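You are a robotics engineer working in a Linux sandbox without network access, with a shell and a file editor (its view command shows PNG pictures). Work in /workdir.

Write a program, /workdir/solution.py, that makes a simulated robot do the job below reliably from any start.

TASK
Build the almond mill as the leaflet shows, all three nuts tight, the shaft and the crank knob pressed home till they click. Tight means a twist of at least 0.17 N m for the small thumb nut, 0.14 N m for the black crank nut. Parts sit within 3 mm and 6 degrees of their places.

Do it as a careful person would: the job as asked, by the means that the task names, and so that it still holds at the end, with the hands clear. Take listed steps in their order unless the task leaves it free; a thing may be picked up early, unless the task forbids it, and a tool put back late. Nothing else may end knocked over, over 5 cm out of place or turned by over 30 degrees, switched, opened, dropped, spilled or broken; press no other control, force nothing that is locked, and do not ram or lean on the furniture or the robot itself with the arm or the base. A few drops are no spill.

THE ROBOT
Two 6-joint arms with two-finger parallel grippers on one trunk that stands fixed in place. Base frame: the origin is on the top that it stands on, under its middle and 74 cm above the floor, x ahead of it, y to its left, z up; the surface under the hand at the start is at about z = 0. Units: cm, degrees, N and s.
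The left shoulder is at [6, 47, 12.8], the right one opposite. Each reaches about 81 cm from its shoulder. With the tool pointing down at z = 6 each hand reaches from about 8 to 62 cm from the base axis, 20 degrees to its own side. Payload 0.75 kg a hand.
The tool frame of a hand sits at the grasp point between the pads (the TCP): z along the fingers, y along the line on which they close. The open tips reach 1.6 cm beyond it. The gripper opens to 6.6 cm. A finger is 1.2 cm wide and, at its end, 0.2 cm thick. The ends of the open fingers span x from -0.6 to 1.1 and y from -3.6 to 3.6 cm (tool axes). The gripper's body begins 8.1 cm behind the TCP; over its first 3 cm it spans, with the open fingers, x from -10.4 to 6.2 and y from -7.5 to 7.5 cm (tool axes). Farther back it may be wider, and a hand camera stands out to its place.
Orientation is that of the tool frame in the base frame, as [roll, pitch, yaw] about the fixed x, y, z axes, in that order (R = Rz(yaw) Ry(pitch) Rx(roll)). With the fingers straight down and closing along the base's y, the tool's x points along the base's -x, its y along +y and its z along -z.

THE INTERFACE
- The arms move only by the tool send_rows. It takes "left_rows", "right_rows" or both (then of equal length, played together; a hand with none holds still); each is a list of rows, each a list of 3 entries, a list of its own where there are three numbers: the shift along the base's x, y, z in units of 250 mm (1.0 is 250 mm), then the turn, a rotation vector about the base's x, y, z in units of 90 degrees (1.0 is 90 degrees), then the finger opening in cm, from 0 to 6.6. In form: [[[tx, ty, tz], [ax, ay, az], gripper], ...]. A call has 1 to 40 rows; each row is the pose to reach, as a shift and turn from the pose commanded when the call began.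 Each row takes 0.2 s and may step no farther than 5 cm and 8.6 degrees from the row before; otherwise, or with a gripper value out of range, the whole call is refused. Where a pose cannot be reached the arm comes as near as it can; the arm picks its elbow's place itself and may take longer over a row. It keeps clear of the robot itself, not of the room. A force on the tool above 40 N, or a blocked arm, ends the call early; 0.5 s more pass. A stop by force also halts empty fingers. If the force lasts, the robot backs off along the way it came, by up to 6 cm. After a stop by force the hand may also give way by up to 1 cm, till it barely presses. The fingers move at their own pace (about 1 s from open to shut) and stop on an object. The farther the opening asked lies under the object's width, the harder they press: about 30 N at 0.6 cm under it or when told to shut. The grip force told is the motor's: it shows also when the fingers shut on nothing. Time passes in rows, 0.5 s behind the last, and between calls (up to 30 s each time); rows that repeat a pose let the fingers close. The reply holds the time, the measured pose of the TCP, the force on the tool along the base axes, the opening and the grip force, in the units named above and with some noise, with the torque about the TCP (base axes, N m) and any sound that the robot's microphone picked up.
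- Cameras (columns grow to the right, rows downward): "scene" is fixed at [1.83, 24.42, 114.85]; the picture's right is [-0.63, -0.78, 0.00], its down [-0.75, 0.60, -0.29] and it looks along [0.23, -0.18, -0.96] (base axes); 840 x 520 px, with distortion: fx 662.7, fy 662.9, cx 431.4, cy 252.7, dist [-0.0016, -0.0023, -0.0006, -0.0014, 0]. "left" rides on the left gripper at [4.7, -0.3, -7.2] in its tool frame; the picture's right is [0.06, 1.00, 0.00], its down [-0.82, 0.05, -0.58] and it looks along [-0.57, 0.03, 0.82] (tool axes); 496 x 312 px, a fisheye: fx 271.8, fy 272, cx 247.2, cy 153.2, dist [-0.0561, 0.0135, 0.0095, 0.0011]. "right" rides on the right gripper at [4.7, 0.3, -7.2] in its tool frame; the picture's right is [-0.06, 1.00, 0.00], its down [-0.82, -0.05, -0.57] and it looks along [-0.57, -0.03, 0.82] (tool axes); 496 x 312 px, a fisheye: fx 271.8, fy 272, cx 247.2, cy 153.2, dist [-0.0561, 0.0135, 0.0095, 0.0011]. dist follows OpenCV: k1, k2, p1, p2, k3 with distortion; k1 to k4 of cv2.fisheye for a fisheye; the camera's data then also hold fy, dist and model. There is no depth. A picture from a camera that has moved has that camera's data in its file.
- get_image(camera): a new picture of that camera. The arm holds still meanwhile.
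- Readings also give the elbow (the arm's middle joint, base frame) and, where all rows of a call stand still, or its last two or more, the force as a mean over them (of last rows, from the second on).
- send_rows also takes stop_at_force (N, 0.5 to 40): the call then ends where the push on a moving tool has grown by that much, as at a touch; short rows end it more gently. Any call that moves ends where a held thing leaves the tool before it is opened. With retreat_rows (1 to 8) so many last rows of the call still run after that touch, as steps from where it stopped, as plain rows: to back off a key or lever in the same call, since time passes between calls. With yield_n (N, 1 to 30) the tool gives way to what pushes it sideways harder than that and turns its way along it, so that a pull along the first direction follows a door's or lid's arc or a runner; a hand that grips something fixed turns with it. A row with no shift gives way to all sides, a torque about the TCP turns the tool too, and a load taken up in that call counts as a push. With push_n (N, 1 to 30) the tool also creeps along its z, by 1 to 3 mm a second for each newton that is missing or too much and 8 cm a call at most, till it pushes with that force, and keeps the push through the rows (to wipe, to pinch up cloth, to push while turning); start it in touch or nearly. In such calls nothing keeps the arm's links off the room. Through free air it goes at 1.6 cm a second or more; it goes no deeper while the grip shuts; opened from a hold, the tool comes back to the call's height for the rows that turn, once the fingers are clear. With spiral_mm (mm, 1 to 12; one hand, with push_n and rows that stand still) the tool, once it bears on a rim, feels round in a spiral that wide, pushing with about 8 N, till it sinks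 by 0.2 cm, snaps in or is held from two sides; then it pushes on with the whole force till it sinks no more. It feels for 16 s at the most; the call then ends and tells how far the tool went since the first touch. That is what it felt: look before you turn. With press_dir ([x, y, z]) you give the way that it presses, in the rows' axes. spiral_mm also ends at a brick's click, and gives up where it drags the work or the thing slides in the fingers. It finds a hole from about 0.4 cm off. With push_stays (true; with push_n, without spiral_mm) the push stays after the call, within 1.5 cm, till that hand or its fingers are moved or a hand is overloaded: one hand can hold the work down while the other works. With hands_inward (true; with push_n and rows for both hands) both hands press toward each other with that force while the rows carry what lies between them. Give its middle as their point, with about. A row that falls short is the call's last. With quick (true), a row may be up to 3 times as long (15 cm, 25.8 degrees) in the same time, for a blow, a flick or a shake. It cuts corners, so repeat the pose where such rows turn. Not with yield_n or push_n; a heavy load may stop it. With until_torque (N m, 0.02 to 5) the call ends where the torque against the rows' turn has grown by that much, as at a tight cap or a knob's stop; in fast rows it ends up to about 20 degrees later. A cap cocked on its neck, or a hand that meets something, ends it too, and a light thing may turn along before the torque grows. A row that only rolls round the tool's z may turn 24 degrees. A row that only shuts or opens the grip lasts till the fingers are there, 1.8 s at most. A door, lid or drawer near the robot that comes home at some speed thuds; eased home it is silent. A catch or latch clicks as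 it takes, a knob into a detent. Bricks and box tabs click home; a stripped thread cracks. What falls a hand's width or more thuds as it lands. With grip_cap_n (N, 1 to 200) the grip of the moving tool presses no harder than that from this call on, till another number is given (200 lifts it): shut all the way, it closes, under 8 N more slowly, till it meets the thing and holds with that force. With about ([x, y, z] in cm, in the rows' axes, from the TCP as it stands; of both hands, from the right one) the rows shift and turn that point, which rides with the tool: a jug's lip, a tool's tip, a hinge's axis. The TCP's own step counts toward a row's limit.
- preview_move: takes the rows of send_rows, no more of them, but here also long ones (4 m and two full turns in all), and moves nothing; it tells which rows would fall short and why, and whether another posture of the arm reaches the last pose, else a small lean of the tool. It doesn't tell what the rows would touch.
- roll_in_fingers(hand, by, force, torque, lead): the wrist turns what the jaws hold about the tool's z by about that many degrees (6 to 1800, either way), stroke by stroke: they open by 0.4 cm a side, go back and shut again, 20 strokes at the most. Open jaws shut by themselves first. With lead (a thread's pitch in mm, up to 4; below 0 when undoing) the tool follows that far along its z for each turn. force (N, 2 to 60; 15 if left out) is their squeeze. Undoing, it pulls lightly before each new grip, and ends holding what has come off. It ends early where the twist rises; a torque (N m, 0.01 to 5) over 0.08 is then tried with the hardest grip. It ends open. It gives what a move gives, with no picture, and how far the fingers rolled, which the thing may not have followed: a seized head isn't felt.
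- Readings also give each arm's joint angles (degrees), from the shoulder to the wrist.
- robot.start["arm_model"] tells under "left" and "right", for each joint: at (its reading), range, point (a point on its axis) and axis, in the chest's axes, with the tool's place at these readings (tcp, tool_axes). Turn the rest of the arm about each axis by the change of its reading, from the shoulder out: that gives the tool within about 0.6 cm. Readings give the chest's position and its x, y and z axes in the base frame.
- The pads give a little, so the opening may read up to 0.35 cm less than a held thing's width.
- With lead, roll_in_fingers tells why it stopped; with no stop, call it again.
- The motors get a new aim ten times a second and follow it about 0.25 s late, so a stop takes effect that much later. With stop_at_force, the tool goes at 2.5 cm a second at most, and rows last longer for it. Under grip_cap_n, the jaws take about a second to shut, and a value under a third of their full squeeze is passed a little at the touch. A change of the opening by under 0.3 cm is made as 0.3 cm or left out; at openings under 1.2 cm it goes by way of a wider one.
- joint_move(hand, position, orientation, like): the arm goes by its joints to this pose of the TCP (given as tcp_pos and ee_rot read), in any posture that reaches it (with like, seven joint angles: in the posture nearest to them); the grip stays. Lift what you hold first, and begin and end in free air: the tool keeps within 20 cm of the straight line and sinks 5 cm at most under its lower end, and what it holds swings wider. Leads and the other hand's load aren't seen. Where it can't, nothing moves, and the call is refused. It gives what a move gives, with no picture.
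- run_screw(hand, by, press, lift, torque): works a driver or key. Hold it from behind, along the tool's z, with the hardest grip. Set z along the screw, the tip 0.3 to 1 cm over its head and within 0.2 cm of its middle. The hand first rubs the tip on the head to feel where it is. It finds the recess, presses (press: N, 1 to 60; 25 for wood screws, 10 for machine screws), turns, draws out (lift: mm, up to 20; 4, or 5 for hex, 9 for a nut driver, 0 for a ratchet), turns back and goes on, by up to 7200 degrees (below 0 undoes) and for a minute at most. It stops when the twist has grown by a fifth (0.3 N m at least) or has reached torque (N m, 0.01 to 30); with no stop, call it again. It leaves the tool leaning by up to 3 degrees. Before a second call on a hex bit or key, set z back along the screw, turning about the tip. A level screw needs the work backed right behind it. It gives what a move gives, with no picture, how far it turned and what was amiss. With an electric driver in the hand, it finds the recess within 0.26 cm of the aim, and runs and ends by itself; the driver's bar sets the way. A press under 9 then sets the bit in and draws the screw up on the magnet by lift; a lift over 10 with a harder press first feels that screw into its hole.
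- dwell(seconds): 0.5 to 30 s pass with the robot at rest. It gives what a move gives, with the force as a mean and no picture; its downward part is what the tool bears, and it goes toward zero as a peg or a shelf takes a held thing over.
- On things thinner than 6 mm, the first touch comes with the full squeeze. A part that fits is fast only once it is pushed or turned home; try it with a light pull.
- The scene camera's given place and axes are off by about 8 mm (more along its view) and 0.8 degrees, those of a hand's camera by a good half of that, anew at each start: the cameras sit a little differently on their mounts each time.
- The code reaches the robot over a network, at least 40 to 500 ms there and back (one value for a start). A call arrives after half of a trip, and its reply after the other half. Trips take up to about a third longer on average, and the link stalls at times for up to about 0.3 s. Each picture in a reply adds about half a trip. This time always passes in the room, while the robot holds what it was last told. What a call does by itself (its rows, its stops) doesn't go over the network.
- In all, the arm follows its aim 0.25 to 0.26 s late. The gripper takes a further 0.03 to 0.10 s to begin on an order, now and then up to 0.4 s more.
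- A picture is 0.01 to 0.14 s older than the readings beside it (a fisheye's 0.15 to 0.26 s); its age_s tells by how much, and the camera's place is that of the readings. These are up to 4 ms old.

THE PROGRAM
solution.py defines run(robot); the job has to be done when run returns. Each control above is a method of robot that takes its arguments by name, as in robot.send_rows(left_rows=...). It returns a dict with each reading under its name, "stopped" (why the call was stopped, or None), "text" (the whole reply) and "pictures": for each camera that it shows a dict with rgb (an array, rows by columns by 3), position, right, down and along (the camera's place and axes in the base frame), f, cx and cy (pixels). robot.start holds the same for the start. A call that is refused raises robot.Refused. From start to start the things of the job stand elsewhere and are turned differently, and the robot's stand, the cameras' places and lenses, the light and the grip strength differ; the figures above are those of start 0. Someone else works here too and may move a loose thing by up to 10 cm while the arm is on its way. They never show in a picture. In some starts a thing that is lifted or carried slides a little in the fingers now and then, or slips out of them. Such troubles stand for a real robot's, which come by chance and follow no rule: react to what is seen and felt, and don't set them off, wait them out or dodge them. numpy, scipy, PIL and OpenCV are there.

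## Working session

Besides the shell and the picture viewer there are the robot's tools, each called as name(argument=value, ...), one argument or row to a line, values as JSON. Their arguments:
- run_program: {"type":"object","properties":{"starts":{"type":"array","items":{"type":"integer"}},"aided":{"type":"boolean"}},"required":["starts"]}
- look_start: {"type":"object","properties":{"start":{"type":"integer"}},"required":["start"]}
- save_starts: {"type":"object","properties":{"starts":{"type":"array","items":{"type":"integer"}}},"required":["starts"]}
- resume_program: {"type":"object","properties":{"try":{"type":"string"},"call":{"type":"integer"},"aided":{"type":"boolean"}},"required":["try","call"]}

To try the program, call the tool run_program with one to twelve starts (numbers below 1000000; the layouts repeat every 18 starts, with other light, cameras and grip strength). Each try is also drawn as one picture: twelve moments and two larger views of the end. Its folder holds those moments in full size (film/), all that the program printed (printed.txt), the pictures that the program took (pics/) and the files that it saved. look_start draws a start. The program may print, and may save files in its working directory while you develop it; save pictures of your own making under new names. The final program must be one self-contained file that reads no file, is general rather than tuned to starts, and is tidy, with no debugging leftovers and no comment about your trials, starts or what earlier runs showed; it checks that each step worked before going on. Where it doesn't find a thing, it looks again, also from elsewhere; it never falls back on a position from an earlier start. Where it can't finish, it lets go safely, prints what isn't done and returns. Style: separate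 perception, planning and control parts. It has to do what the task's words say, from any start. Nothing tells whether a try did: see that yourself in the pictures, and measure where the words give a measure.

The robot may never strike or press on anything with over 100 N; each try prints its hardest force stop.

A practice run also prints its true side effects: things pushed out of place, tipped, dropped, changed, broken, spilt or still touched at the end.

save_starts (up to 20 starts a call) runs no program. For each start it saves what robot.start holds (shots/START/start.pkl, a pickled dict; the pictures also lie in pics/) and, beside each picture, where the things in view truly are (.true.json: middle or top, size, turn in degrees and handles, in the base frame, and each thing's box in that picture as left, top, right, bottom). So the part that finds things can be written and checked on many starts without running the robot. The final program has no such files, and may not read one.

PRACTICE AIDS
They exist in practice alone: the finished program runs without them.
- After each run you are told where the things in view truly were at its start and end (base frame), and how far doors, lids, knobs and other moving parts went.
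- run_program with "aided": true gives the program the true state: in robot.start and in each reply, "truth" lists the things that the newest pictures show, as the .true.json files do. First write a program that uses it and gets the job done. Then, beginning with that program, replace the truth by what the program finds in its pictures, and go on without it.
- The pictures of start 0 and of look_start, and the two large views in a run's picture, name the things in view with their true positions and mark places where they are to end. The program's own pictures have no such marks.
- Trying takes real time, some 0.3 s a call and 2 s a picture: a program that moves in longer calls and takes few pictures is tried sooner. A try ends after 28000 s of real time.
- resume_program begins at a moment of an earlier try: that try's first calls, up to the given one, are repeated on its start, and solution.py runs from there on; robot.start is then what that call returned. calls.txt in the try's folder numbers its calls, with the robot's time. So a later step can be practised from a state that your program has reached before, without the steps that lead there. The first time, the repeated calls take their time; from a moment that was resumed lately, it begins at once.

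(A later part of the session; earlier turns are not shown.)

```bash
cd /workdir && cat dev/src/00_geometry.py dev/src/10_solids.py dev/src/17_parts.py dev/src/18_leaflet.py
```

```text
"""Builds the almond mill of the leaflet with two soft arms and their hand cameras.

The file has five parts: geometry and models, perception, planning, control, and the job.
Lengths are in cm, angles in degrees, and poses are 4 x 4 matrices in the robot's base frame.
"""
import itertools
from contextlib import suppress
from copy import copy
from dataclasses import dataclass, field, replace
from functools import cached_property

import cv2
import numpy as np
from numpy.linalg import inv as inverse
from scipy.ndimage import map_coordinates
from scipy.optimize import least_squares, linear_sum_assignment
from scipy.spatial import ConvexHull
from scipy.spatial.transform import Rotation

# ======================================================================================
# GEOMETRY AND MODELS
# ======================================================================================

HANDS = ("left", "right")
UP = np.array([0.0, 0.0, 1.0])
DOWN = np.diag([-1.0, 1.0, -1.0, 1.0])


def first(option):
    return option[0]


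def shift(x=0.0, y=0.0, z=0.0):
    pose = np.eye(4)
    pose[:3, 3] = x, y, z
    return pose


def _turn(angle, i, j):
    pose = np.eye(4)
    c, s = np.cos(np.radians(angle)), np.sin(np.radians(angle))
    pose[i, i], pose[i, j], pose[j, i], pose[j, j] = c, -s, s, c
    return pose


def turn_x(angle):
    return _turn(angle, 1, 2)


def turn_y(angle):
    return _turn(angle, 2, 0)


def turn_z(angle):
    return _turn(angle, 0, 1)


def make_pose(position, rotation):
    pose = np.eye(4)
    pose[:3, :3], pose[:3, 3] = rotation, position
    return pose


def apply(pose, points):
    return np.asarray(points, float) @ pose[:3, :3].T + pose[:3, 3]


def twist(six):
    """The pose made of a shift and a rotation vector."""
    return make_pose(six[:3], cv2.Rodrigues(np.radians(np.asarray(six[3:], float)))[0])


def rotation_between(start, end):
    return Rotation.from_matrix(end[:3, :3] @ start[:3, :3].T).as_rotvec(degrees=True)


def blend(start, end, share):
    turned = twist([0, 0, 0, *(rotation_between(start, end) * share)]) @ start
    return make_pose(start[:3, 3] + share * (end[:3, 3] - start[:3, 3]), turned[:3, :3])


def raised(pose, height):
    return shift(z=height) @ pose


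def heading(vector):
    return float(np.degrees(np.arctan2(vector[1], vector[0])))


def yaw_of(pose):
    return heading(pose[:3, 0])


def tilt_of(pose):
    return float(np.degrees(np.arccos(np.clip(pose[2, 2], -1, 1))))


def upright(position, yaw=0.0):
    return shift(*position) @ turn_z(yaw)


def wrap(angle, period=360.0):
    return (angle + period / 2) % period - period / 2


def norm(vectors):
    return np.linalg.norm(vectors, axis=-1)


def unit(vectors):
    return vectors / np.maximum(norm(vectors), 1e-9)[..., None]


def flat_distance(a, b):
    return float(norm(a[:2, 3] - b[:2, 3]))


def circle(radius, count, z=0.0):
    angles = np.arange(count) * 2 * np.pi / count
    return np.c_[radius * np.cos(angles), radius * np.sin(angles), np.full(count, z)]


class Prism:
    """A polygon drawn up from one height to another, with round holes (x, y, radius)."""

    def __init__(self, corners, bottom, top, holes=()):
        self.corners = np.array(corners, float)
        self.bottom, self.top, self.holes = bottom, top, holes
        self.sides = np.roll(self.corners, -1, 0) - self.corners

    def edges(self, eye, spacing):
        """Points along the edges, and the edges' directions there."""
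        lines, rings = [], []
        for corner, side in zip(self.corners, self.sides):
            lines.append(((*corner, self.bottom), (*corner, self.top)))
            lines += [((*corner, z), (*(corner + side), z)) for z in (self.bottom, self.top)]
        for x, y, radius in self.holes:
            rings += [((x, y, z), radius) for z in (self.bottom, self.top)]
        return _sample_edges(lines, rings, spacing)

    def crossings(self, origins, rays):
        """Distances at which the rays meet each face; NaN where they miss it."""
        offset = self.corners[None] - origins[:, None, :2]
        across = rays[:, 0:1] * self.sides[:, 1] - rays[:, 1:2] * self.sides[:, 0] + 1e-12
        far = (offset[..., 0] * self.sides[:, 1] - offset[..., 1] * self.sides[:, 0]) / across
        along = (offset[..., 0] * rays[:, 1:2] - offset[..., 1] * rays[:, 0:1]) / across
        z = origins[:, 2:] + far * rays[:, 2:]
        hit = (along >= 0) & (along <= 1) & (z >= self.bottom) & (z <= self.top)
        found = [np.where(hit, far, np.nan)]
        for level in (self.bottom, self.top):
            far = (level - origins[:, 2:]) / (rays[:, 2:] + 1e-12)
            inside = self._covers(origins[:, :2] + far * rays[:, :2])
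            found.append(np.where(inside[:, None], far, np.nan))
        return np.hstack(found)

    def _covers(self, points):
        offset = points[:, None] - self.corners[None]
        share = offset[..., 1] / (self.sides[:, 1] + 1e-12)
        crossed = (share >= 0) & (share < 1) & (offset[..., 0] < share * self.sides[:, 0])
        inside = crossed.sum(1) % 2 == 1
        for x, y, radius in self.holes:
            inside &= norm(points - (x, y)) > radius
        return inside

    def hull(self):
        return np.array([(*c, z) for c in self.corners for z in (self.bottom, self.top)])

    def excess(self, points):
        """How far the points lie outside the bounding box, along each of its axes."""
        hull = self.hull()
        return np.maximum(hull.min(0) - points, points - hull.max(0))


class Lathe:
    """A closed profile of (radius, height) points, turned about an upright axis."""

    def __init__(self, profile, x=0.0, y=0.0):
        self.profile = np.array(profile, float)
        self.centre = np.array([x, y, 0.0])
        self.steps = np.roll(self.profile, -1, 0) - self.profile

    def edges(self, eye, spacing):
        """Points along the rims and along the outline seen from the eye, with directions."""
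        eye = eye - self.centre
        lines = []
        for (r, z), (dr, dz) in zip(self.profile, self.steps):
            if abs(dz) < 0.1 or r + dr / 2 < 0.01:
                continue
            cosine = (r + dr / dz * (eye[2] - z)) / max(norm(eye[:2]), 1e-6)
            for side in (-1, 1) if abs(cosine) < 1 else ():
                angle = np.arctan2(eye[1], eye[0]) + side * np.arccos(cosine)
                out = np.array([np.cos(angle), np.sin(angle), 0.0])
                start = self.centre + out * r + UP * z
                lines.append((start, start + out * dr + UP * dz))
        rings = [(self.centre + UP * z, r) for r, z in self.profile if r > 0]
        return _sample_edges(lines, rings, spacing)

    def crossings(self, origins, rays):
        """Distances at which the rays meet each face; NaN where they miss it."""
        origins = origins - self.centre
        found = []
        for (r, z), (dr, dz) in zip(self.profile, self.steps):
            if r + dr / 2 < 0.01:
                continue
            if abs(dz) < 1e-6:
                far = (z - origins[:, 2]) / (rays[:, 2] + 1e-12)
                share = (norm(origins[:, :2] + far[:, None] * rays[:, :2]) - r) / dr
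                found.append(np.where((share >= 0) & (share <= 1), far, np.nan))
                continue
            radius, growth = r + dr / dz * (origins[:, 2] - z), dr / dz * rays[:, 2]
            a = (rays[:, :2] ** 2).sum(1) - growth ** 2 + 1e-12
            b = (rays[:, :2] * origins[:, :2]).sum(1) - radius * growth
            square = b * b - a * ((origins[:, :2] ** 2).sum(1) - radius ** 2)
            for sign in (-1, 1):
                far = (sign * np.sqrt(np.abs(square)) - b) / a
                share = (origins[:, 2] + far * rays[:, 2] - z) / dz
                found.append(np.where((square > 0) & (share >= 0) & (share <= 1), far, np.nan))
        return np.array(found).T

    def hull(self):
        return np.vstack([circle(r, 12, z) for r, z in self.profile]) + self.centre

    def excess(self, points):
        """How far the points lie outside the bounding cylinder, across and along it."""
        (radius, top), bottom = self.profile.max(0), self.profile[:, 1].min()
        return np.c_[norm(points[:, :2] - self.centre[:2]) - radius,
                     np.maximum(bottom - points[:, 2], points[:, 2] - top)]


def _sample_edges(lines, rings, spacing):
    points, directions = [], []
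    for start, end in np.array(lines, float).reshape(-1, 2, 3):
        count = max(1, int(norm(end - start) / spacing))
        points.append(start + (end - start) * ((np.arange(count) + 0.5) / count)[:, None])
        directions.append(np.tile(unit(end - start), (count, 1)))
    for centre, radius in rings:
        out = circle(1.0, max(8, int(2 * np.pi * radius / spacing)))
        points.append(centre + out * radius)
        directions.append(np.c_[-out[:, 1], out[:, 0], out[:, 2]])
    return np.vstack(points), np.vstack(directions)


def block(x0, x1, y0, y1, bottom, top, holes=()):
    return Prism([(x0, y0), (x1, y0), (x1, y1), (x0, y1)], bottom, top, holes)


class Shape:
    """Solids that make up one part; its origin is in the middle of its foot.

    focus: the middle and the radius of a ball, outside of which its edges are left out.
    """

    def __init__(self, *solids, focus=((0, 0, 0), np.inf)):
        self.solids, self.focus = solids, focus
        self.hull = np.vstack([solid.hull() for solid in solids])
        self.low, self.high = self.hull.min(0), self.hull.max(0)
        self.middle = (self.low + self.high) / 2
        self.radius = float(norm(self.hull[:, :2]).max())
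        self.height = float(self.high[2])

    def edges(self, eye, spacing):
        edges = (solid.edges(eye, spacing) for solid in self.solids)
        points, directions = map(np.vstack, zip(*edges))
        keep = norm(points - self.focus[0]) < self.focus[1]
        return points[keep], directions[keep]

    def hides(self, points, eye):
        """Which of the points the shape keeps from the eye's sight."""
        rays, reach = unit(eye - points), norm(eye - points)
        hidden = np.zeros(len(points), bool)
        near = norm(np.cross(self.middle - points, rays)) < norm(self.high - self.middle)
        for solid in self.solids:
            test = np.flatnonzero(near & ~hidden)
            if len(test):
                far = solid.crossings(points[test], rays[test])
                hidden[test] = ((far > 0.06) & (far < reach[test, None])).any(1)
        return hidden

    def clearance(self, points):
        """Each point's distance from the shape's rough bounds; below zero inside them."""
        excesses = (solid.excess(points) for solid in self.solids)
        return np.min([norm(np.maximum(e, 0)) + np.minimum(e.max(1), 0) for e in excesses], 0)


@dataclass(frozen=True)
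class Grip:
    """A way to hold a part: where the pads meet it, and how the tool stands there."""

    point: tuple
    width: float
    yaw: float = 0.0
    lean: float = 0.0
    spare: float = 1.6

    @property
    def opening(self):
        return min(WIDEST, self.width + self.spare)

    def tool(self, tilt):
        """The tool's pose in the part's axes, tilted about the line on which it closes."""
        sink = 0.6 * np.cos(np.radians(tilt)) + 0.55 * abs(np.sin(np.radians(tilt))) - 0.6
        return (shift(*self.point) @ turn_z(self.yaw) @ turn_x(self.lean) @ shift(z=sink)
                @ turn_y(-tilt) @ DOWN @ shift(*-PAD))


@dataclass(frozen=True, eq=False)
class Kind:
    """A kind of thing.

    period: the turn after which it looks the same; 0 if it is round.
    rest: how deep it stands in the rest without which it would fall over.
    """

    name: str
    look: tuple
    shape: Shape
    period: float = 0
    grips: tuple = ()
    rest: float = 0.0


def _base_shape():
    front = [(4.3, 4.3), (4.84, 4.3), (4.84, 4.78), (5.76, 4.78), (5.76, 4.3), (6.3, 4.3),
             (6.3, 6.3), (4.3, 6.3)]
    back = front + [(4.3, 5.76), (4.78, 5.76), (4.78, 4.84), (4.3, 4.84)]
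    posts = [Prism(np.array(back if y > 0 else front) * (x, y), 1.6, 6.6)
             for x in (-1, 1) for y in (-1, 1)]
    studs = [Lathe([(0, 6.6), (0.29, 6.6), (0.29, 8.85), (0, 8.85)], a, a) for a in (-5.5, 5.5)]
    return Shape(block(-7.72, 7.72, -7.72, 7.72, 0.35, 1.6), *posts, *studs)


def _drawer_shape():
    walls = [(-4.1, -4.7), (-3.6, -4.7), (-3.6, 5.0), (3.6, 5.0), (3.6, -4.7), (4.1, -4.7),
             (4.1, 5.5), (-4.1, 5.5)]
    return Shape(Prism(walls, 0, 4.0), block(-4.1, 4.1, -5.5, -4.7, 0, 4.7),
                 block(-3.6, 3.6, -4.7, 5.0, 0, 0.5))


def _flanged(bore, neck, neck_height, radius, height):
    return Shape(Lathe([(bore, 0), (neck, 0), (neck, neck_height), (radius, neck_height),
                        (radius, height), (bore, height)]))


def _tube(bore, radius, bottom, top):
    return Lathe([(bore, bottom), (radius, bottom), (radius, top), (bore, top)])


def _both_ways(point, width, yaw=0.0, lean=0.0, spare=1.6):
    return Grip(point, width, yaw, lean, spare), Grip(point, width, yaw + 180, -lean, spare)


# Looks from above: how much lighter, redder and yellower than the table.
BLACK, SILVER, GREEN = (-0.6, 0, -0.04), (0.1, 0, -0.02), (-0.5, -0.33, 0)
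BRASS, COPPER = (-0.28, 0.18, 0.65), (-0.3, 0.33, 0.45)
BEECH, WALNUT = (-0.4, 0.24, 0.35), (-0.85, 0.2, 0.18)

BASE = Kind("mill base", BLACK, _base_shape(), 360)
PANEL = Kind("side panel", BEECH, Shape(block(-4.7, 4.7, -0.4, 0.4, 0, 5.0)), 180,
             _both_ways((0, 0, 3.8), 0.8, spare=1.3), rest=1.0)
DRAWER = Kind("meal drawer", BEECH, _drawer_shape(), 360, _both_ways((0, -5.1, 3.8), 0.8))
DECK = Kind("green deck plate", GREEN,
            Shape(block(-6.7, 6.7, -6.7, 6.7, 0, 1.0,
                        [(5.5, 5.5, 0.33), (-5.5, -5.5, 0.33), (0, 0, 1.85)]),
                  _tube(2.36, 2.89, 1.0, 2.2), _tube(0.5, 0.86, 0.5, 1.6)), 180,
            (Grip((0, 0, 1.8), 5.8, -45),))
THUMB_NUT = Kind("small thumb nut", BRASS, _flanged(0.3, 0.6, 0.58, 1.23, 1.5),
                 grips=(Grip((-0.2, 0, 1.0), 2.5),))
THREAD = [(0.39, height) for height in np.arange(9.92, 11.1, 0.125)]
SHAFT = Kind("mill shaft", SILVER,
             Shape(Lathe([(0, 0), (0.39, 0), *THREAD, (0.28, 11.3), (0, 11.3)])),
             grips=(Grip((0, 0, 4.9), 0.8, spare=2.0),), rest=2.1)
CONE = Kind("cone burr", BLACK,
            Shape(Lathe([(0.44, 0), (1.4, 0), (0.9, 1.2), (0.9, 2.1), (0.44, 2.1)])),
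            grips=(Grip((0, 0, 1.9), 1.8),))
RING = Kind("ring burr", BLACK, Shape(_tube(1.73, 2.28, 0, 2.2)), grips=(Grip((0, 0, 1.95), 4.6),))
WORM = Kind("feed worm", SILVER,
            Shape(Lathe([(0.44, 0.05), (1.0, 0.05), (1.0, 2.0), (0.85, 2.2), (0.44, 2.2)])),
            grips=(Grip((0, 0, 1.4), 2.0),))
HOPPER = Kind("copper hopper", COPPER,
              Shape(Lathe([(2.37, 0), (2.68, 0), (2.68, 1.37), (4.6, 4.22), (4.6, 4.8),
                           (4.23, 4.8), (4.23, 4.28), (2.37, 1.41)])),
              grips=_both_ways((0, 4.42, 4.85), 0.35))
BRIDGE = Kind("black bridge", BLACK,
              Shape(block(-5.27, 5.27, -1.2, 1.2, 0.5, 1.3, [(0, 0, 0.75)]),
                    block(-5.27, -4.78, -1.2, 1.2, 0, 0.5), block(4.78, 5.27, -1.2, 1.2, 0, 0.5)),
              180, (Grip((0, 0, 1.05), 2.4),))
BUSH = Kind("brass bush", BRASS, _flanged(0.46, 0.68, 0.75, 1.18, 1.5),
            grips=(Grip((0, 0, 1.45), 2.35),))
CRANK = Kind("mill crank", SILVER,
             Shape(_tube(0.46, 1.14, 0, 1.17), block(0.85, 7.8, -0.78, 0.78, 0, 0.68),
                   Lathe([(0, 0.68), (0.34, 0.68), (0.34, 2.25), (0, 2.25)], 6.95)),
             360, _both_ways((2.3, 0, 0.75), 1.6))
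SPACER = Kind("copper spacer", COPPER, Shape(_tube(0.47, 1.08, 0, 0.8)), grips=(Grip((0, 0, 0.75), 2.2),))
CRANK_NUT = Kind("black crank nut", BLACK, _flanged(0.44, 0.78, 0.58, 1.38, 1.45),
                 grips=(Grip((-0.2, 0, 1.0), 2.8),))
KNOB_PROFILE = np.array([(0, 0), (1.07, 0), (1.07, 1.6), (1.38, 2.07), (1.38, 3.08), (0.9, 3.6),
                         (0, 3.6)])
KNOB = Kind("crank knob", WALNUT, Shape(Lathe(KNOB_PROFILE)), grips=(Grip((0, 0, 2.55), 2.8),))
CRANK_WITH_KNOB = Shape(*CRANK.shape.solids[:2], Lathe(KNOB_PROFILE + (0, 0.75), 6.95))
FITTED_CRANK = replace(CRANK, grips=_both_ways((3.6, 0, 0.75), 1.6, spare=1.8))
POST = Kind("corner post", BLACK, Shape(block(-1, 1, -1, 1, 1.6, 6.6)), 90, (Grip((0, 0, 4), 2.0),))
RACK = Kind("panel rack", BEECH,
            Shape(*(block(-3.5, 3.5, a, b, 0, 1.4)
                    for a, b in ((-5.6, -4.53), (-3.47, -0.53), (0.53, 3.47), (4.53, 5.6)))), 180)
HOLDER = Kind("shaft holder", BEECH, Shape(_tube(0.48, 1.89, 0, 2.6)))
PEG = Kind("peg rest", BEECH, Shape(Lathe([(0, 0), (1.6, 0), (1.6, 0.4), (0.33, 0.4), (0.33, 1.15),
                                    (0, 1.15)])))
MAST = Kind("robot's mast", BLACK, Shape(_tube(0, 5.0, 0, 7), _tube(0, 3.5, 7, 60)))
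STAND = Kind("arm's stand", BLACK, Shape(_tube(0, 10.3, 0, 2), _tube(0, 6.5, 2, 18)))

# Rests are found together with the parts that stand in them.
FULL_RACK = Kind("rack of panels", BEECH,
                 Shape(*RACK.shape.solids,
                       *(block(-4.7, 4.7, y - 0.4, y + 0.4, 0.4, 5.4) for y in (-4, 0, 4))), 180)
FULL_HOLDER = Kind("shaft in its holder", BEECH,
                   Shape(*HOLDER.shape.solids, _tube(0, 0.39, 0.4, 11.8)))
CONTENTS = {FULL_RACK: [(RACK, shift())] + [(PANEL, shift(0, y, 0.4)) for y in (-4, 0, 4)],
            FULL_HOLDER: [(HOLDER, shift()), (SHAFT, shift(z=0.5))]}


@dataclass(eq=False)
class Thing:
    """A thing on the table, where it was last seen."""

    kind: Kind
    pose: np.ndarray
    fitted: bool = False

    @property
    def body(self):
        return self.kind.shape, self.pose


@dataclass(frozen=True, eq=False)
class Step:
    """One step of the leaflet: a part, the part that guides it, and its seat in that one's axes.

    entry: the height above the seat at which the close fit begins.
    rise: the height above the seat at which the part is clear of the mill.
    leeway: how far from its seat the part may be left.
    stop: the height above the seat from which on the part is caught, and may be let go.
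    thrust: how the hand bears on the top of a part that has to click home.
    pinch: how the fingers squeeze a part and its guide till it clicks home.
    torque: the twist that makes a nut tight, in N m.
    """

    kind: Kind
    guide: Kind
    seat: np.ndarray
    entry: float
    rise: float
    leeway: float = 0.35
    stop: float = 0.4
    thrust: Grip = None
    pinch: Grip = None
    torque: float = 0.0

    @property
    def drops_in(self):
        return not (self.thrust or self.pinch or self.torque)


def _on_shaft(kind, height, **finish):
    entry = SHAFT.shape.height - height
    return Step(kind, SHAFT, shift(z=height), entry, entry, **finish)


# Degrees by which the crank hangs down in the play that its nut leaves.
CRANK_DROOP = 2
CRANK_STEP = _on_shaft(CRANK, 8.14)
LEAFLET = [
    Step(PANEL, BASE, upright((0, 5.3, 1.6)), 4.9, 5.0),
    Step(PANEL, BASE, upright((5.3, 0, 1.6), 90), 4.9, 5.0),
    Step(PANEL, BASE, upright((-5.3, 0, 1.6), 90), 4.9, 5.0),
    Step(DRAWER, BASE, shift(0, -0.75, 1.6), 5.0, 5.0, leeway=0.12),
    Step(DECK, BASE, shift(z=6.6), 2.4, 2.4),
    Step(THUMB_NUT, DECK, shift(5.5, 5.5, 1.0), 1.25, 1.25, stop=0.85, torque=0.17),
    Step(THUMB_NUT, DECK, shift(-5.5, -5.5, 1.0), 1.25, 1.25, stop=0.85, torque=0.17),
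    Step(SHAFT, DECK, shift(z=0.45), 1.15, 2.0, stop=0.75, thrust=Grip((0, 0, 2.4), 0.8, spare=3.2)),
    _on_shaft(CONE, 1.2),
    Step(RING, DECK, shift(z=1.0), 1.2, 10.9, stop=0.72),
    _on_shaft(WORM, 3.25),
    Step(HOPPER, DECK, shift(z=2.2), 1.0, 9.7),
    Step(BRIDGE, SHAFT, shift(z=6.07), 4.85, 5.4, leeway=0.09),
    _on_shaft(BUSH, 6.64),
    CRANK_STEP,
    _on_shaft(SPACER, 9.34),
    _on_shaft(CRANK_NUT, 10.14, stop=0.98, torque=0.14),
    Step(KNOB, CRANK, shift(6.95, 0, 0.7), 1.55, 1.55, stop=0.65, pinch=Grip((0, 0, 1.6), 4.4)),
]
```

```bash
cd /workdir && cat dev/src/15_arm.py dev/src/20_view.py dev/src/24_table.py
```

```text
class Kinematics:
    """One arm's geometry. Its six angles: waist, shoulder, elbow, roll, pitch and twist."""

    def __init__(self, model, chest):
        points, at = np.array(model["point"]), model["at"]
        self.sign = float(np.sign(model["axis"][0][2]))
        self.shoulder = points[1] + chest
        upper = points[3] - points[1]
        self.upper, self.fore = norm(upper), norm(points[5] - points[3])
        self.hand = norm(np.array(model["tcp"]) - points[5])
        outward = turn_z(self.sign * at[0])[:3, 0]
        self.crook = heading((upper[2], upper @ outward)) - at[1]
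        self.limits = np.array(model["range"])[[0, 1, 3, 4, 5, 6]]
        self.camera = np.array([4.75, 0.3 * self.sign, -7.15])

    def angles(self, readings):
        sign = self.sign
        return np.array(readings)[[0, 1, 3, 4, 5, 6]] * (sign, 1, 1, sign, 1, sign)

    def elbow(self, angles):
        lean = turn_z(angles[0]) @ turn_y(angles[1] + self.crook)
        return self.shoulder + lean[:3, 2] * self.upper

    def overhang(self, angles):
        """How far the upper arm stands out sideways beyond its shoulder."""
        waist, lean = np.radians(angles[:2])
        return (np.sign(self.shoulder[1]) * self.upper * np.sin(lean) * np.sin(waist)
                + 4.6 * abs(np.cos(waist)) + 1.5 * abs(np.sin(waist)))

    def hand_overhang(self, pose):
        return (np.sign(self.shoulder[1]) * (apply(pose, HAND_POINTS)[:, 1] - self.shoulder[1])).max()

    def hand_gap(self, pose):
        """How far the hand's middle is from the shoulder."""
        return norm(apply(pose, (0, 0, -9)) - self.shoulder)

    def wrist(self, pose):
        """The way from the shoulder to the wrist for a tool pose."""
        return pose[:3, 3] - pose[:3, 2] * self.hand - self.shoulder

    def forward(self, angles):
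        forearm = turn_z(angles[0]) @ turn_y(angles[1] + angles[2]) @ shift(z=self.fore)
        wrist = turn_z(angles[3]) @ turn_y(angles[4]) @ turn_z(angles[5])
        return shift(*self.elbow(angles)) @ forearm @ wrist @ shift(z=self.hand)

    def solve(self, pose):
        """The angles for a tool pose, elbow up and wrist bent down; None out of reach."""
        wrist = self.wrist(pose)
        span, a, b = norm(wrist), self.upper, self.fore
        if not 5 < span < a + b:
            return None
        waist, lean = heading(wrist), heading((wrist[2], norm(wrist[:2])))
        upper = lean - np.degrees(np.arccos((a * a + span * span - b * b) / (2 * a * span)))
        fore = lean + np.degrees(np.arccos((b * b + span * span - a * a) / (2 * b * span)))
        rest = (turn_z(waist) @ turn_y(fore))[:3, :3].T @ pose[:3, :3]
        return np.array([waist, upper - self.crook, fore - upper + self.crook,
                         heading(rest[:, 2]), tilt_of(rest), heading((-rest[2, 0], rest[2, 1]))])


# One finger in the tool's axes, with y counted outward from its pad: its blade, its root,
# and the three edges that its own camera sees against the background.
FINGER_BLADE = [(-0.3, 0, 1.6), (0.82, 0, 1.6), (-0.3, 0.17, 1.6), (0.82, 0.17, 1.6),
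                (-2.35, 0.6, -4.2), (-2.35, 2.6, -4.2), (2.2, 0.65, -4.2), (2.0, 2.6, -4.2),
                (1.65, 2.05, -2.5)]
FINGER_ROOT = [(x, y, z) for y in (0.65, 2.62)
               for x, z in ((2.1, -3.9), (2.6, -4.45), (2.7, -5.2), (2.2, -7.0), (-2.2, -7.0),
                            (-2.6, -5.0), (-2.35, -4.0))]
FINGER_EDGES = [((1.61, 2.01, -2.5), (0.79, 0.17, 1.6)), ((0.79, 0.01, 1.6), (-0.16, 0, 1.6)),
                ((-0.16, 0, 1.6), (-2.31, 0.6, -4.2))]
FINGER_HULLS = [ConvexHull(points).equations for points in (FINGER_BLADE, FINGER_ROOT)]
PAD = np.array([0.2, 0.0, 1.0])
WIDEST = 6.6

# The hand behind the fingers as boxes (x, y and z ranges): rail, motor, and the two cameras.
HAND_BOXES = [((-2.6, 2.3), (-7.5, 7.5), (-11.3, -8.1)), ((-3.4, 2.0), (-2.2, 2.2), (-21, -12)),
              ((2.8, 6.2), (-1.2, 1.2), (-9.0, -6.9)), ((-10.6, -3.4), (-2.3, 2.3), (-13, -9.6))]


def grid(box, step):
    axes = [np.linspace(low, high, int(np.ceil((high - low) / step)) + 1) for low, high in box]
    return np.array(list(itertools.product(*axes)))


HAND_POINTS = np.vstack([grid(box, 1.8) for box in HAND_BOXES])
FINGER_POINTS = np.vstack([np.linspace(FINGER_BLADE[tip], FINGER_BLADE[root], 6)
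                           for tip, root in ((0, 4), (1, 6), (2, 5), (3, 7))] + [FINGER_ROOT])


def both_fingers(points, opening):
    """Points of one finger as those of both, in the tool's axes."""
    points = np.array(points, float) + (0, opening / 2, 0)
    return np.concatenate([points, points * (1, -1, 1)])


# ======================================================================================
# PERCEPTION
# ======================================================================================

EDGE_BINS = 8


@dataclass
class Calibration:
    """How an arm's joints and its camera truly sit, against what is read."""

    kinematics: Kinematics = None
    joints: np.ndarray = field(default_factory=lambda: np.zeros(6))
    mount: np.ndarray = field(default_factory=lambda: np.zeros(6))

    def correction(self, angles):
        """The pose that takes the tool from where it is read to where it is."""
        if self.kinematics is None:
            return np.eye(4)
        forward = self.kinematics.forward
        return forward(angles + self.joints) @ inverse(forward(angles))


class View:
    """A picture, with the camera's place and, for a hand camera, the hand's state."""

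    def __init__(self, picture, calibration, angles=None, read_tool=None, opening=None):
        self.rgb = picture["rgb"]
        self.size = np.array(self.rgb.shape[1::-1])
        self.focal = np.array([picture["f"], picture.get("fy", picture["f"])])
        self.centre = np.array([picture["cx"], picture["cy"]])
        self.distortion = np.array(picture.get("dist", np.zeros(5)), float)
        self.fisheye = picture.get("model") == "fisheye"
        axes = np.array([picture[name] for name in ("right", "down", "along")]).T
        place = picture["position"]
        if read_tool is not None:
            place = apply(read_tool, calibration.kinematics.camera)
        self.read_pose = make_pose(place, Rotation.from_matrix(axes).as_matrix())
        self.angles, self.read_tool, self.opening = angles, read_tool, opening
        self.calibrate(calibration)

    def calibrate(self, calibration):
        correction = calibration.correction(self.angles)
        self.pose = correction @ self.read_pose @ twist(calibration.mount)
        self.eye = self.pose[:3, 3]
        self.tool = None if self.read_tool is None else correction @ self.read_tool

    def project(self, points):
        local = (points - self.eye) @ self.pose[:3, :3]
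        k = self.distortion
        if self.fisheye:
            radius = np.maximum(norm(local[..., :2]), 1e-9)
            angle = np.arctan2(radius, local[..., 2])
            scale = angle * np.polyval([*k[::-1], 1], angle ** 2) / radius
            return local[..., :2] * scale[..., None] * self.focal + self.centre
        flat = local[..., :2] / np.maximum(local[..., 2:], 1e-3)
        square = (flat ** 2).sum(-1, keepdims=True)
        skew = 2 * (flat * k[[3, 2]]).sum(-1, keepdims=True)
        flat = flat * (1 + k[0] * square + k[1] * square ** 2 + skew) + square * k[[3, 2]]
        return flat * self.focal + self.centre

    def local_rays(self, pixels):
        flat = ((np.asarray(pixels, float) - self.centre) / self.focal).reshape(-1, 1, 2)
        lens = cv2.fisheye if self.fisheye else cv2
        flat = lens.undistortPoints(flat, np.eye(3), self.distortion).reshape(-1, 2)
        return unit(np.c_[flat, np.ones(len(flat))])

    def rays(self, pixels):
        return self.local_rays(pixels) @ self.pose[:3, :3].T

    def on_level(self, pixels, z):
        rays = self.rays(pixels)
        return self.eye + rays * ((z - self.eye[2]) / np.minimum(rays[:, 2:], -1e-3))

    def scale(self, point):
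        """Pixels for each cm at that point."""
        return self.focal[0] / norm(point - self.eye)

    def behind_fingers(self, points, margin=0.08):
        hidden = np.zeros(len(points), bool)
        if self.tool is None:
            return hidden
        local = apply(inverse(self.tool), np.vstack([self.eye, points]))
        for side, planes in itertools.product((-1, 1), FINGER_HULLS):
            mirrored = local * (1, side, 1) - (0, self.opening / 2, 0)
            heights = mirrored @ planes[:, :3].T + planes[:, 3] - margin
            slope = heights[1:] - heights[0] + 1e-12
            share = -heights[0] / slope
            enter = np.where(slope < 0, share, 0).max(1)
            leave = np.where(slope > 0, share, 1).min(1)
            hidden |= np.maximum(enter, 0) < np.minimum(leave, 1)
        return hidden

    def shows(self, points, margin=0.08):
        pixels = self.project(points)
        inside = ((pixels > 3) & (pixels < self.size - 4)).all(1)
        return inside & ~self.behind_fingers(points, margin)

    @cached_property
    def clear(self):
        """Mask of the pixels that the fingers leave free."""
        columns, rows = np.meshgrid(*(np.arange(1.5, n, 4) for n in self.size))
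        points = self.eye + 30 * self.rays(np.c_[columns.ravel(), rows.ravel()])
        free = ~self.behind_fingers(points, 0.15).reshape(rows.shape)
        return cv2.resize(free.astype(np.float32), tuple(self.size)) > 0.9

    def covered_by(self, things):
        """Mask of the pixels within the things' convex outlines."""
        mask = np.zeros(self.size[::-1], np.uint8)
        for shape, pose in (thing.body for thing in things):
            points = apply(pose, shape.edges(apply(inverse(pose), self.eye), 0.5)[0])
            points = points[unit(points - self.eye) @ self.pose[:3, 2] > 0.3]
            if len(points):
                cv2.fillConvexPoly(mask, cv2.convexHull(self.project(points).astype(np.int32)), 1)
        return mask > 0

    @cached_property
    def tones(self):
        """Log brightness and two log colour contrasts."""
        smooth = cv2.GaussianBlur(self.rgb.astype(np.float32), (0, 0), 0.7)
        red, green, blue = np.moveaxis(np.log(smooth + 20), 2, 0)
        return np.dstack([(red + green + blue) / 3, red - green, (red + green) / 2 - blue])

    @cached_property
    def table_tones(self):
        samples = self.tones[self.clear][::7]
        return np.median(samples[samples[:, 0] > np.percentile(samples[:, 0], 25)], axis=0)

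    @cached_property
    def gradients(self):
        return [cv2.Scharr(self.tones, cv2.CV_32F, *order) / 32 for order in ((1, 0), (0, 1))]

    @cached_property
    def faint(self):
        """The edge strength that is hardly told from the picture's grain."""
        strength = np.sqrt(sum((g ** 2).sum(2) for g in self.gradients))
        return max(0.012, 3.0 * float(np.percentile(strength[self.clear], 35)))

    @cached_property
    def edge_maps(self):
        """For each direction across an edge, how surely one runs through or by each pixel."""
        gx, gy = self.gradients
        total = (gx ** 2 + gy ** 2).sum(2) + 1e-9
        maps = []
        for angle in np.arange(EDGE_BINS) * np.pi / EDGE_BINS:
            c, s = float(np.cos(angle)), float(np.sin(angle))
            power = ((c * gx + s * gy) ** 2).sum(2)
            line = np.zeros((5, 5), np.uint8)
            dx, dy = round(2 * c), round(2 * s)
            cv2.line(line, (2 - dx, 2 - dy), (2 + dx, 2 + dy), 1)
            crest = power / (cv2.dilate(power, line) + 1e-9)
            sharp = (np.sqrt(power) - np.sqrt(cv2.erode(power, line))) ** 2
            sure = sharp / (sharp + self.faint ** 2 / 2) * crest ** 2 * (power / total) ** 3
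            maps.append(np.maximum(sure, 0.7 * cv2.dilate(sure, np.ones((3, 3), np.uint8))))
        return np.array(maps)

    def edges_across(self, pixels, normals, reach):
        """Offsets along each normal at which edges cross it, and how sure each is."""
        steps = np.arange(-reach - 1, reach + 1.1, 0.5)
        spots = (pixels[:, None] + normals[:, None] * steps[:, None]).astype(np.float32)
        along = (normals[:, None, ::-1] * (1, -1)).astype(np.float32)
        slope = sum(cv2.remap(g, spots + along * k, None, cv2.INTER_CUBIC) * n[:, None, None]
                    for g, n in zip(self.gradients, normals.T) for k in (-1, 0, 1))
        strength = norm(slope) / 3
        steepness = strength * np.exp(cv2.remap(self.tones, spots, None, cv2.INTER_CUBIC)[..., 0])
        before, here, after = steepness[:, :-2], steepness[:, 1:-1], steepness[:, 2:]
        peak = (here >= before) & (here > after)
        between = (before - after) / np.minimum(before - 2 * here + after, -1e-9) / 4
        sure = strength ** 2 / (strength ** 2 + (1.5 * self.faint) ** 2)
        return steps[1:-1] + between * peak, sure[:, 1:-1] * peak


@dataclass
class Outline:
    """The edges of a shape that a view shows: in the shape's axes and in the picture."""

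    points: np.ndarray
    pixels: np.ndarray
    normals: np.ndarray

    @cached_property
    def weights(self):
        """Points count the more, the fewer others run their way."""
        rarity = (np.abs(self.normals @ self.normals.T) > 0.85).sum(1) ** -0.6
        return rarity * len(rarity) / max(rarity.sum(), 1e-9)


def outline(view, shape, pose, others=(), spacing=3.0):
    """The edges in sight; others are (shape, pose) pairs that may stand before them."""
    eye = apply(inverse(pose), view.eye)
    points, directions = shape.edges(eye, spacing / view.scale(apply(pose, shape.middle)))
    placed = apply(pose, points)
    keep = np.flatnonzero(view.shows(placed))
    for body, place in ((shape, pose), *others):
        back = inverse(place)
        keep = keep[~body.hides(apply(back, placed[keep]), apply(back, view.eye))]
    pixels = view.project(placed[keep])
    along = unit(view.project(apply(pose, points[keep] + 0.01 * directions[keep])) - pixels)
    return Outline(points[keep], pixels, along[:, ::-1] * (1, -1))


def edge_support(view, edges, moves):
    """The share of an outline that lies on edges, for each move (moves x points x 2)."""
    angles = np.arctan2(edges.normals[:, 1], edges.normals[:, 0])
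    bins = np.rint(angles / np.pi * EDGE_BINS).astype(int) % EDGE_BINS
    spots = np.clip(np.rint(edges.pixels + moves), 0, view.size - 1).astype(np.int32)
    return view.edge_maps[bins, spots[..., 1], spots[..., 0]] @ edges.weights / (len(bins) + 8)


def pixel_motion(view, edges, pose, pivot):
    """How each outline point moves in the picture with the six motions about a pivot."""
    local = apply(inverse(pivot) @ pose, edges.points)
    moved = [apply(pivot @ twist(step), local) for step in np.eye(6) * 1e-3]
    return (view.project(np.array(moved)) - edges.pixels) / 1e-3


@dataclass
class Fit:
    """A pose found in pictures: the share of its edges seen there, and their number."""

    pose: np.ndarray
    support: float
    count: int


def refine(views, shape, pose, freedom, others=(), pivot=None, reach=4.0, carried=False):
    """Draws a shape onto the nearest edges of the views.

    freedom: how far the pose may be off, along and about the axes of the pivot, which is given
    in the shape's axes. A carried shape's pose is given in the tool's axes.
    """
    pivot = np.eye(4) if pivot is None else pivot
    stiffness = 1 / np.maximum(np.array(freedom, float), 1e-4) ** 2
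    total, support, count = np.zeros(6), 0.0, 0
    for widths in ((reach / 2, reach / 3, reach / 4), (1.0, 0.8, 0.7), (0.7, 0.6, 0.6)):
        rows = []
        for view in views:
            placed = view.tool @ pose if carried else pose
            edges = outline(view, shape, placed, others)
            if len(edges.points):
                motion = pixel_motion(view, edges, placed, placed @ pivot)
                rows.append(((motion * edges.normals).sum(2).T, edges.weights,
                             *view.edges_across(edges.pixels, edges.normals, np.ceil(reach))))
        if not rows:
            return Fit(pose, 0.0, 0)
        slopes, weights, offsets, sure = map(np.concatenate, zip(*rows))
        step = np.zeros(6)
        for width in np.repeat(widths, 3):
            belief = sure * np.exp(-0.5 * ((offsets - (slopes @ step)[:, None]) / width) ** 2)
            seen = belief.sum(1)
            aim = (belief * offsets).sum(1) / (seen + 1e-9)
            weighted = slopes.T * (seen / (seen + 0.25))
            step = np.linalg.solve(weighted @ slopes + np.diag(stiffness),
                                   weighted @ aim - stiffness * total)
        pose = pose @ pivot @ twist(step) @ inverse(pivot)
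        total += step
        near = np.abs(offsets - (slopes @ step)[:, None]) < 1.1
        count = len(slopes)
        support = float((sure * near).max(1) @ weights / (count + 8))
    return Fit(pose, support, count)


def search(views, shape, poses, offsets, others=(), carried=False, keep=1, doubt=1e-9):
    """The best few of the poses, each shifted by its best offset, with their support.

    doubt: a number of edge points counted as not found, against poses that are hardly in view.
    """
    found = []
    for pose in poses:
        support, weight = np.zeros(len(offsets)), doubt
        for view in views:
            frame = view.tool if carried else np.eye(4)
            edges = outline(view, shape, frame @ pose, others, spacing=4.0)
            if len(edges.points):
                pivot = frame @ shift(*pose[:3, 3])
                moves = np.tensordot(offsets, pixel_motion(view, edges, frame @ pose, pivot)[:3], 1)
                support += edge_support(view, edges, moves) * len(edges.points)
                weight += len(edges.points)
        for _ in range(keep):
            best = support.argmax()
            found.append((support[best] / weight, shift(*offsets[best]) @ pose))
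            support[norm(offsets - offsets[best]) < 0.25] = 0
    return sorted(found, key=lambda entry: -entry[0])[:keep]


def offsets_within(step, x=0.0, y=0.0, z=0.0):
    axes = [np.arange(-round(reach / step), round(reach / step) + 1) * step for reach in (x, y, z)]
    return np.array(np.meshgrid(*axes)).reshape(3, -1).T


def locate(views, shape, pose, within, turn=0.0, others=(), lift=0.03, lean=0.05):
    """Finds a standing shape within some cm and some degrees of a pose."""
    step = 1.5 / max(view.scale(pose[:3, 3]) for view in views)
    count = int(np.ceil(np.radians(turn) * shape.radius / step / 2.5))
    poses = [pose @ turn_z(yaw) for yaw in np.linspace(-turn, turn, 2 * count + 1)]
    found = search(views, shape, poses, offsets_within(step, within, within), others, keep=2)
    freedom = (1, 1, lift, lean, lean, 5 if turn else 0)
    fits = [refine(views, shape, guess, freedom, others) for _, guess in found]
    return max(fits, key=lambda fit: fit.support - 0.04 * flat_distance(fit.pose, pose))



CELL = 0.25
STOREY = 0.5
TABLE = ((-4.0, 70.0), (-42.0, 62.0))


def bell(offsets):
    return np.exp(-0.5 * (offsets ** 2).sum(-1))


class TableMap:
    """What views agree on about a stretch of the table, as if seen from straight above."""

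    def __init__(self, views, screens=(), bounds=TABLE):
        axes = [np.arange(*span, CELL) for span in bounds]
        self.points = np.stack(np.meshgrid(*axes, [0.0], indexing="ij"), -1)[:, :, 0]
        self.views, self._edges = views, {}
        self.masks = {view: (view.clear & ~view.covered_by(screens)).astype(np.uint8)
                      for view in views}

    def _from_above(self, view, level):
        """A view's tones on a level, and the cells that it shows there."""
        points = self.points + UP * level
        pixels = view.project(points).astype(np.float32)
        seen = cv2.remap(self.masks[view], pixels, None, cv2.INTER_NEAREST)
        seen = cv2.erode(seen, np.ones((3, 3), np.uint8)) * (unit(view.eye - points)[..., 2] > 0.5)
        return cv2.remap(view.tones, pixels, None, cv2.INTER_LINEAR), seen > 0

    @cached_property
    def looks(self):
        """Each cell's middling tones, against those of the bare table."""
        layers = []
        for view in self.views:
            tones, seen = self._from_above(view, 0.8)
            layers.append(np.where(seen[..., None], tones - view.table_tones, np.nan))
        ranked = np.sort(layers, axis=0)
        count = np.isfinite(ranked).sum(0)
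        middles = np.array([np.maximum(count - 1, 0), count]) // 2
        return np.nan_to_num(np.take_along_axis(ranked, middles, 0).mean(0))

    def edges(self, storey):
        """The edges on a level, as complex numbers with twice the angle of their normal."""
        if storey not in self._edges:
            total, weight = 0, 0.5
            for view in self.views:
                tones, seen = self._from_above(view, storey * STOREY)
                dx, dy = (cv2.Scharr(tones, cv2.CV_32F, *order) / 32 for order in ((0, 1), (1, 0)))
                doubled = ((dx + 1j * dy) ** 2).sum(2)
                total = total + seen * doubled / (np.abs(doubled) + 0.06 ** 2)
                weight = weight + seen
            self._edges[storey] = (total / weight).astype(np.complex64)
        return self._edges[storey]

    def covered(self, things, margin):
        """Mask of the cells on or near the things."""
        mask = np.zeros(self.points.shape[:2], np.uint8)
        for thing in things:
            cells = (apply(thing.pose, thing.kind.shape.hull) - self.points[0, 0])[:, 1::-1] / CELL
            cv2.fillConvexPoly(mask, cv2.convexHull(np.rint(cells).astype(np.int32)), 1)
        return cv2.distanceTransform(1 - mask, cv2.DIST_L2, 3) * CELL <= margin

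    def likeness(self, kind, known):
        """How much the ground round each cell is coloured like a kind, known things left out."""
        look = np.array(kind.look)
        leeway = np.array([0.5, 0.08, 0.1]) + np.abs(look) * (0, 0.4, 0.4)
        like = bell((self.looks - look) / leeway) * ~self.covered(known, 0.3)
        size = 1 + 2 * int(0.4 * (kind.shape.high - kind.shape.low)[:2].min() / CELL)
        return cv2.blur(like, (size, size)) * ~self.covered(known, 0.5)

    def matches(self, shape, cells, yaws):
        """How well a shape's upper edges fit with its middle on each cell, for each turn."""
        points, directions = shape.edges(1e3 * UP, 0.3 + shape.radius / 10)
        level = (np.abs(directions[:, 2]) < 0.1) & ~shape.hides(points + 0.01 * UP, 1e3 * UP)
        points, normals = points[level] - shape.middle * (1, 1, 0), directions[level] @ (1j, 1, 0)
        weights = (np.abs(normals ** 2 - normals[:, None] ** 2) < 0.7).sum(1) ** -0.5
        storeys, order = np.unique(np.rint(points[:, 2] / STOREY), return_inverse=True)
        margin = int(shape.radius / CELL) + 2
        edges = np.array([np.pad(self.edges(storey), margin) for storey in storeys])
        strides = np.array(edges.strides) // edges.itemsize
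        halves = points[:, 0] > 0, points[:, 0] <= 0
        starts = (cells + margin) @ strides[1:]
        for yaw in yaws:
            steps = np.c_[order, np.rint(apply(turn_z(yaw), points)[:, :2] / CELL).astype(int)]
            factors = normals ** 2 * np.exp(-2j * np.radians(yaw)) * weights
            yield np.minimum(*(sum(edges.take(starts + step) * complex(factor)
                                   for step, factor in zip(steps[half] @ strides, factors[half])).real
                               / weights[half].sum() for half in halves))

    def candidates(self, kind, count, known):
        """The likeliest poses of a kind beside the known things, each with its likeness."""
        shape, likeness = kind.shape, self.likeness(kind, known)
        possible = likeness > (0.3 if shape.radius > 6 and shape.height > 2.3 else 0.01)
        spots, likeness = self.points[possible], likeness[possible]
        yaws = np.arange(0, kind.period or 1, 4.0)
        scores = np.array(list(self.matches(shape, np.argwhere(possible), yaws)))
        best, found = scores.max(0) * (1 + likeness), []
        while len(found) < count and best.max(initial=0) > 0.1:
            index = best.argmax()
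            middle = upright(spots[index], yaws[scores[:, index].argmax()])
            found.append((likeness[index], middle @ shift(*-shape.middle[:2])))
            best[norm(spots - spots[index]) < max(2, (shape.high - shape.low)[:2].min() / 3)] = 0
        return found


def nearest_views(views, shape, pose, count=5):
    middle = apply(pose, shape.middle)
    shown = [view for view in views if view.shows(apply(pose, shape.hull), 0.2).mean() > 0.4]
    return sorted(shown, key=lambda view: norm(view.eye - middle))[:count]


def bodies_near(things, pose, but=None):
    return [thing.body for thing in things
            if thing is not but and flat_distance(thing.pose, pose) < 8 + thing.kind.shape.radius]


def best_quarter(views, kind, pose, others):
    """The best fit near a pose, among the quarter turns that cover about the same ground."""
    shape = kind.shape
    length, width, _ = shape.high - shape.low
    poses = [pose @ shift(*shape.middle) @ turn_z(yaw) @ shift(*-shape.middle)
             for yaw in range(0, kind.period or 1, 90 if abs(length - width) < 0.5 else 180)]
    return max((locate(views, shape, pose, 0.6, 3 * bool(kind.period), others) for pose in poses),
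               key=lambda fit: fit.support)


def recognise(table, wanted, known, least=0.5):
    """One thing for each wanted kind that the map's views show beside the known things."""
    sites, offers = [], []
    for kind in dict.fromkeys(wanted):
        count = wanted.count(kind) + (4 if kind.shape.height < 4 else 1)
        for likeness, pose in table.candidates(kind, count, known):
            views = nearest_views(table.views, kind.shape, pose)
            if views:
                fit = best_quarter(views, kind, pose, bodies_near(known, pose))
                site = next((number for number, other in enumerate(sites)
                             if flat_distance(other, fit.pose) < 1.8), len(sites))
                sites[site:site + 1] = [fit.pose]
                offers.append((kind, site, fit.support + 0.15 * likeness, fit))
    scores, poses = np.zeros((len(wanted), len(sites))), {}
    for kind, site, score, fit in sorted(offers, key=lambda offer: offer[2]):
        scores[[other is kind for other in wanted], site] = score
        poses[kind, site] = fit.pose
    return [Thing(wanted[row], poses[wanted[row], site])
            for row, site in zip(*linear_sum_assignment(-np.maximum(scores, least))) if scores[row, site] > least]


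def find_leaflet(points):
    """The leaning board on which most of the features lie, as a list of one thing or none."""
    points = points[points[:, 2] > 2]
    if len(points) < 60:
        return []
    a, b, c = np.random.default_rng(0).choice(points, (3, 200))
    normals = unit(np.cross(b - a, c - a))
    near = (np.abs(((points - a[:, None]) * normals[:, None]).sum(2)) < 0.4) & (norm(normals) > 0.5)[:, None]
    points = points[near[near.sum(1).argmax()]]
    normal = np.linalg.svd(points - points.mean(0), full_matrices=False)[2][2]
    across = unit(np.cross(UP, normal))
    pose = make_pose(points.mean(0), np.c_[across, np.cross(normal, across), normal])
    low, high = np.percentile(apply(inverse(pose), points), (0.3, 99.7), axis=0)
    board = block(low[0] - 2, high[0] + 2, -pose[2, 3] / pose[2, 1], high[1] + 2.5, -0.2, 0.2)
    return [Thing(Kind("leaflet", SILVER, Shape(board)), pose)]


class Clutter:
    """How high things may stand that are neither bare table nor known, cm by cm."""

    CORNER, STEP = np.array([-10.0, -60.0]), 1.5

    def __init__(self, views, things):
        axes = np.arange(self.CORNER[0], 75), np.arange(self.CORNER[1], 66), np.arange(1, 14) * self.STEP
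        points = np.stack(np.meshgrid(*axes, indexing="ij"), -1)
        shown = free = 0
        for view in views:
            pixels = view.project(points).astype(np.float32).reshape(len(points), -1, 2)
            masks = np.dstack([view.clear, self._accounted_for(view, things)]).astype(np.uint8)
            marks = cv2.remap(masks, pixels, None, cv2.INTER_NEAREST).reshape(*points.shape[:3], 2)
            steep = unit(view.eye - points)[..., 2] > 0.6
            shown, free = shown + marks[..., 0] * steep, free + marks[..., 1] * steep
        self.heights = np.cumprod((free <= 0.2 * shown) & (shown > 0), axis=2).sum(2) * self.STEP

    @staticmethod
    def _accounted_for(view, things):
        busy = cv2.GaussianBlur(view.edge_maps.max(0), (0, 0), 2)
        odd = ((bell((view.tones - view.table_tones) / (0.45, 0.08, 0.08)) < 0.5)
               | (busy > np.median(busy[view.clear]) + 0.22))
        known = cv2.dilate(view.covered_by(things).astype(np.uint8), np.ones((11, 11), np.uint8))
        odd = (odd & (known == 0) | ~view.clear).astype(np.uint8)
        disc = cv2.getStructuringElement(cv2.MORPH_ELLIPSE, (31, 31))
        return cv2.morphologyEx(odd, cv2.MORPH_CLOSE, disc) == 0

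    def __call__(self, points):
        """From 0 for a point clear of the clutter to 1 for a point well inside it."""
        heights = map_coordinates(self.heights, (points[:, :2] - self.CORNER).T, order=1)
        return np.clip((1.2 * heights - points[:, 2]) / 4, 0, 1)
```

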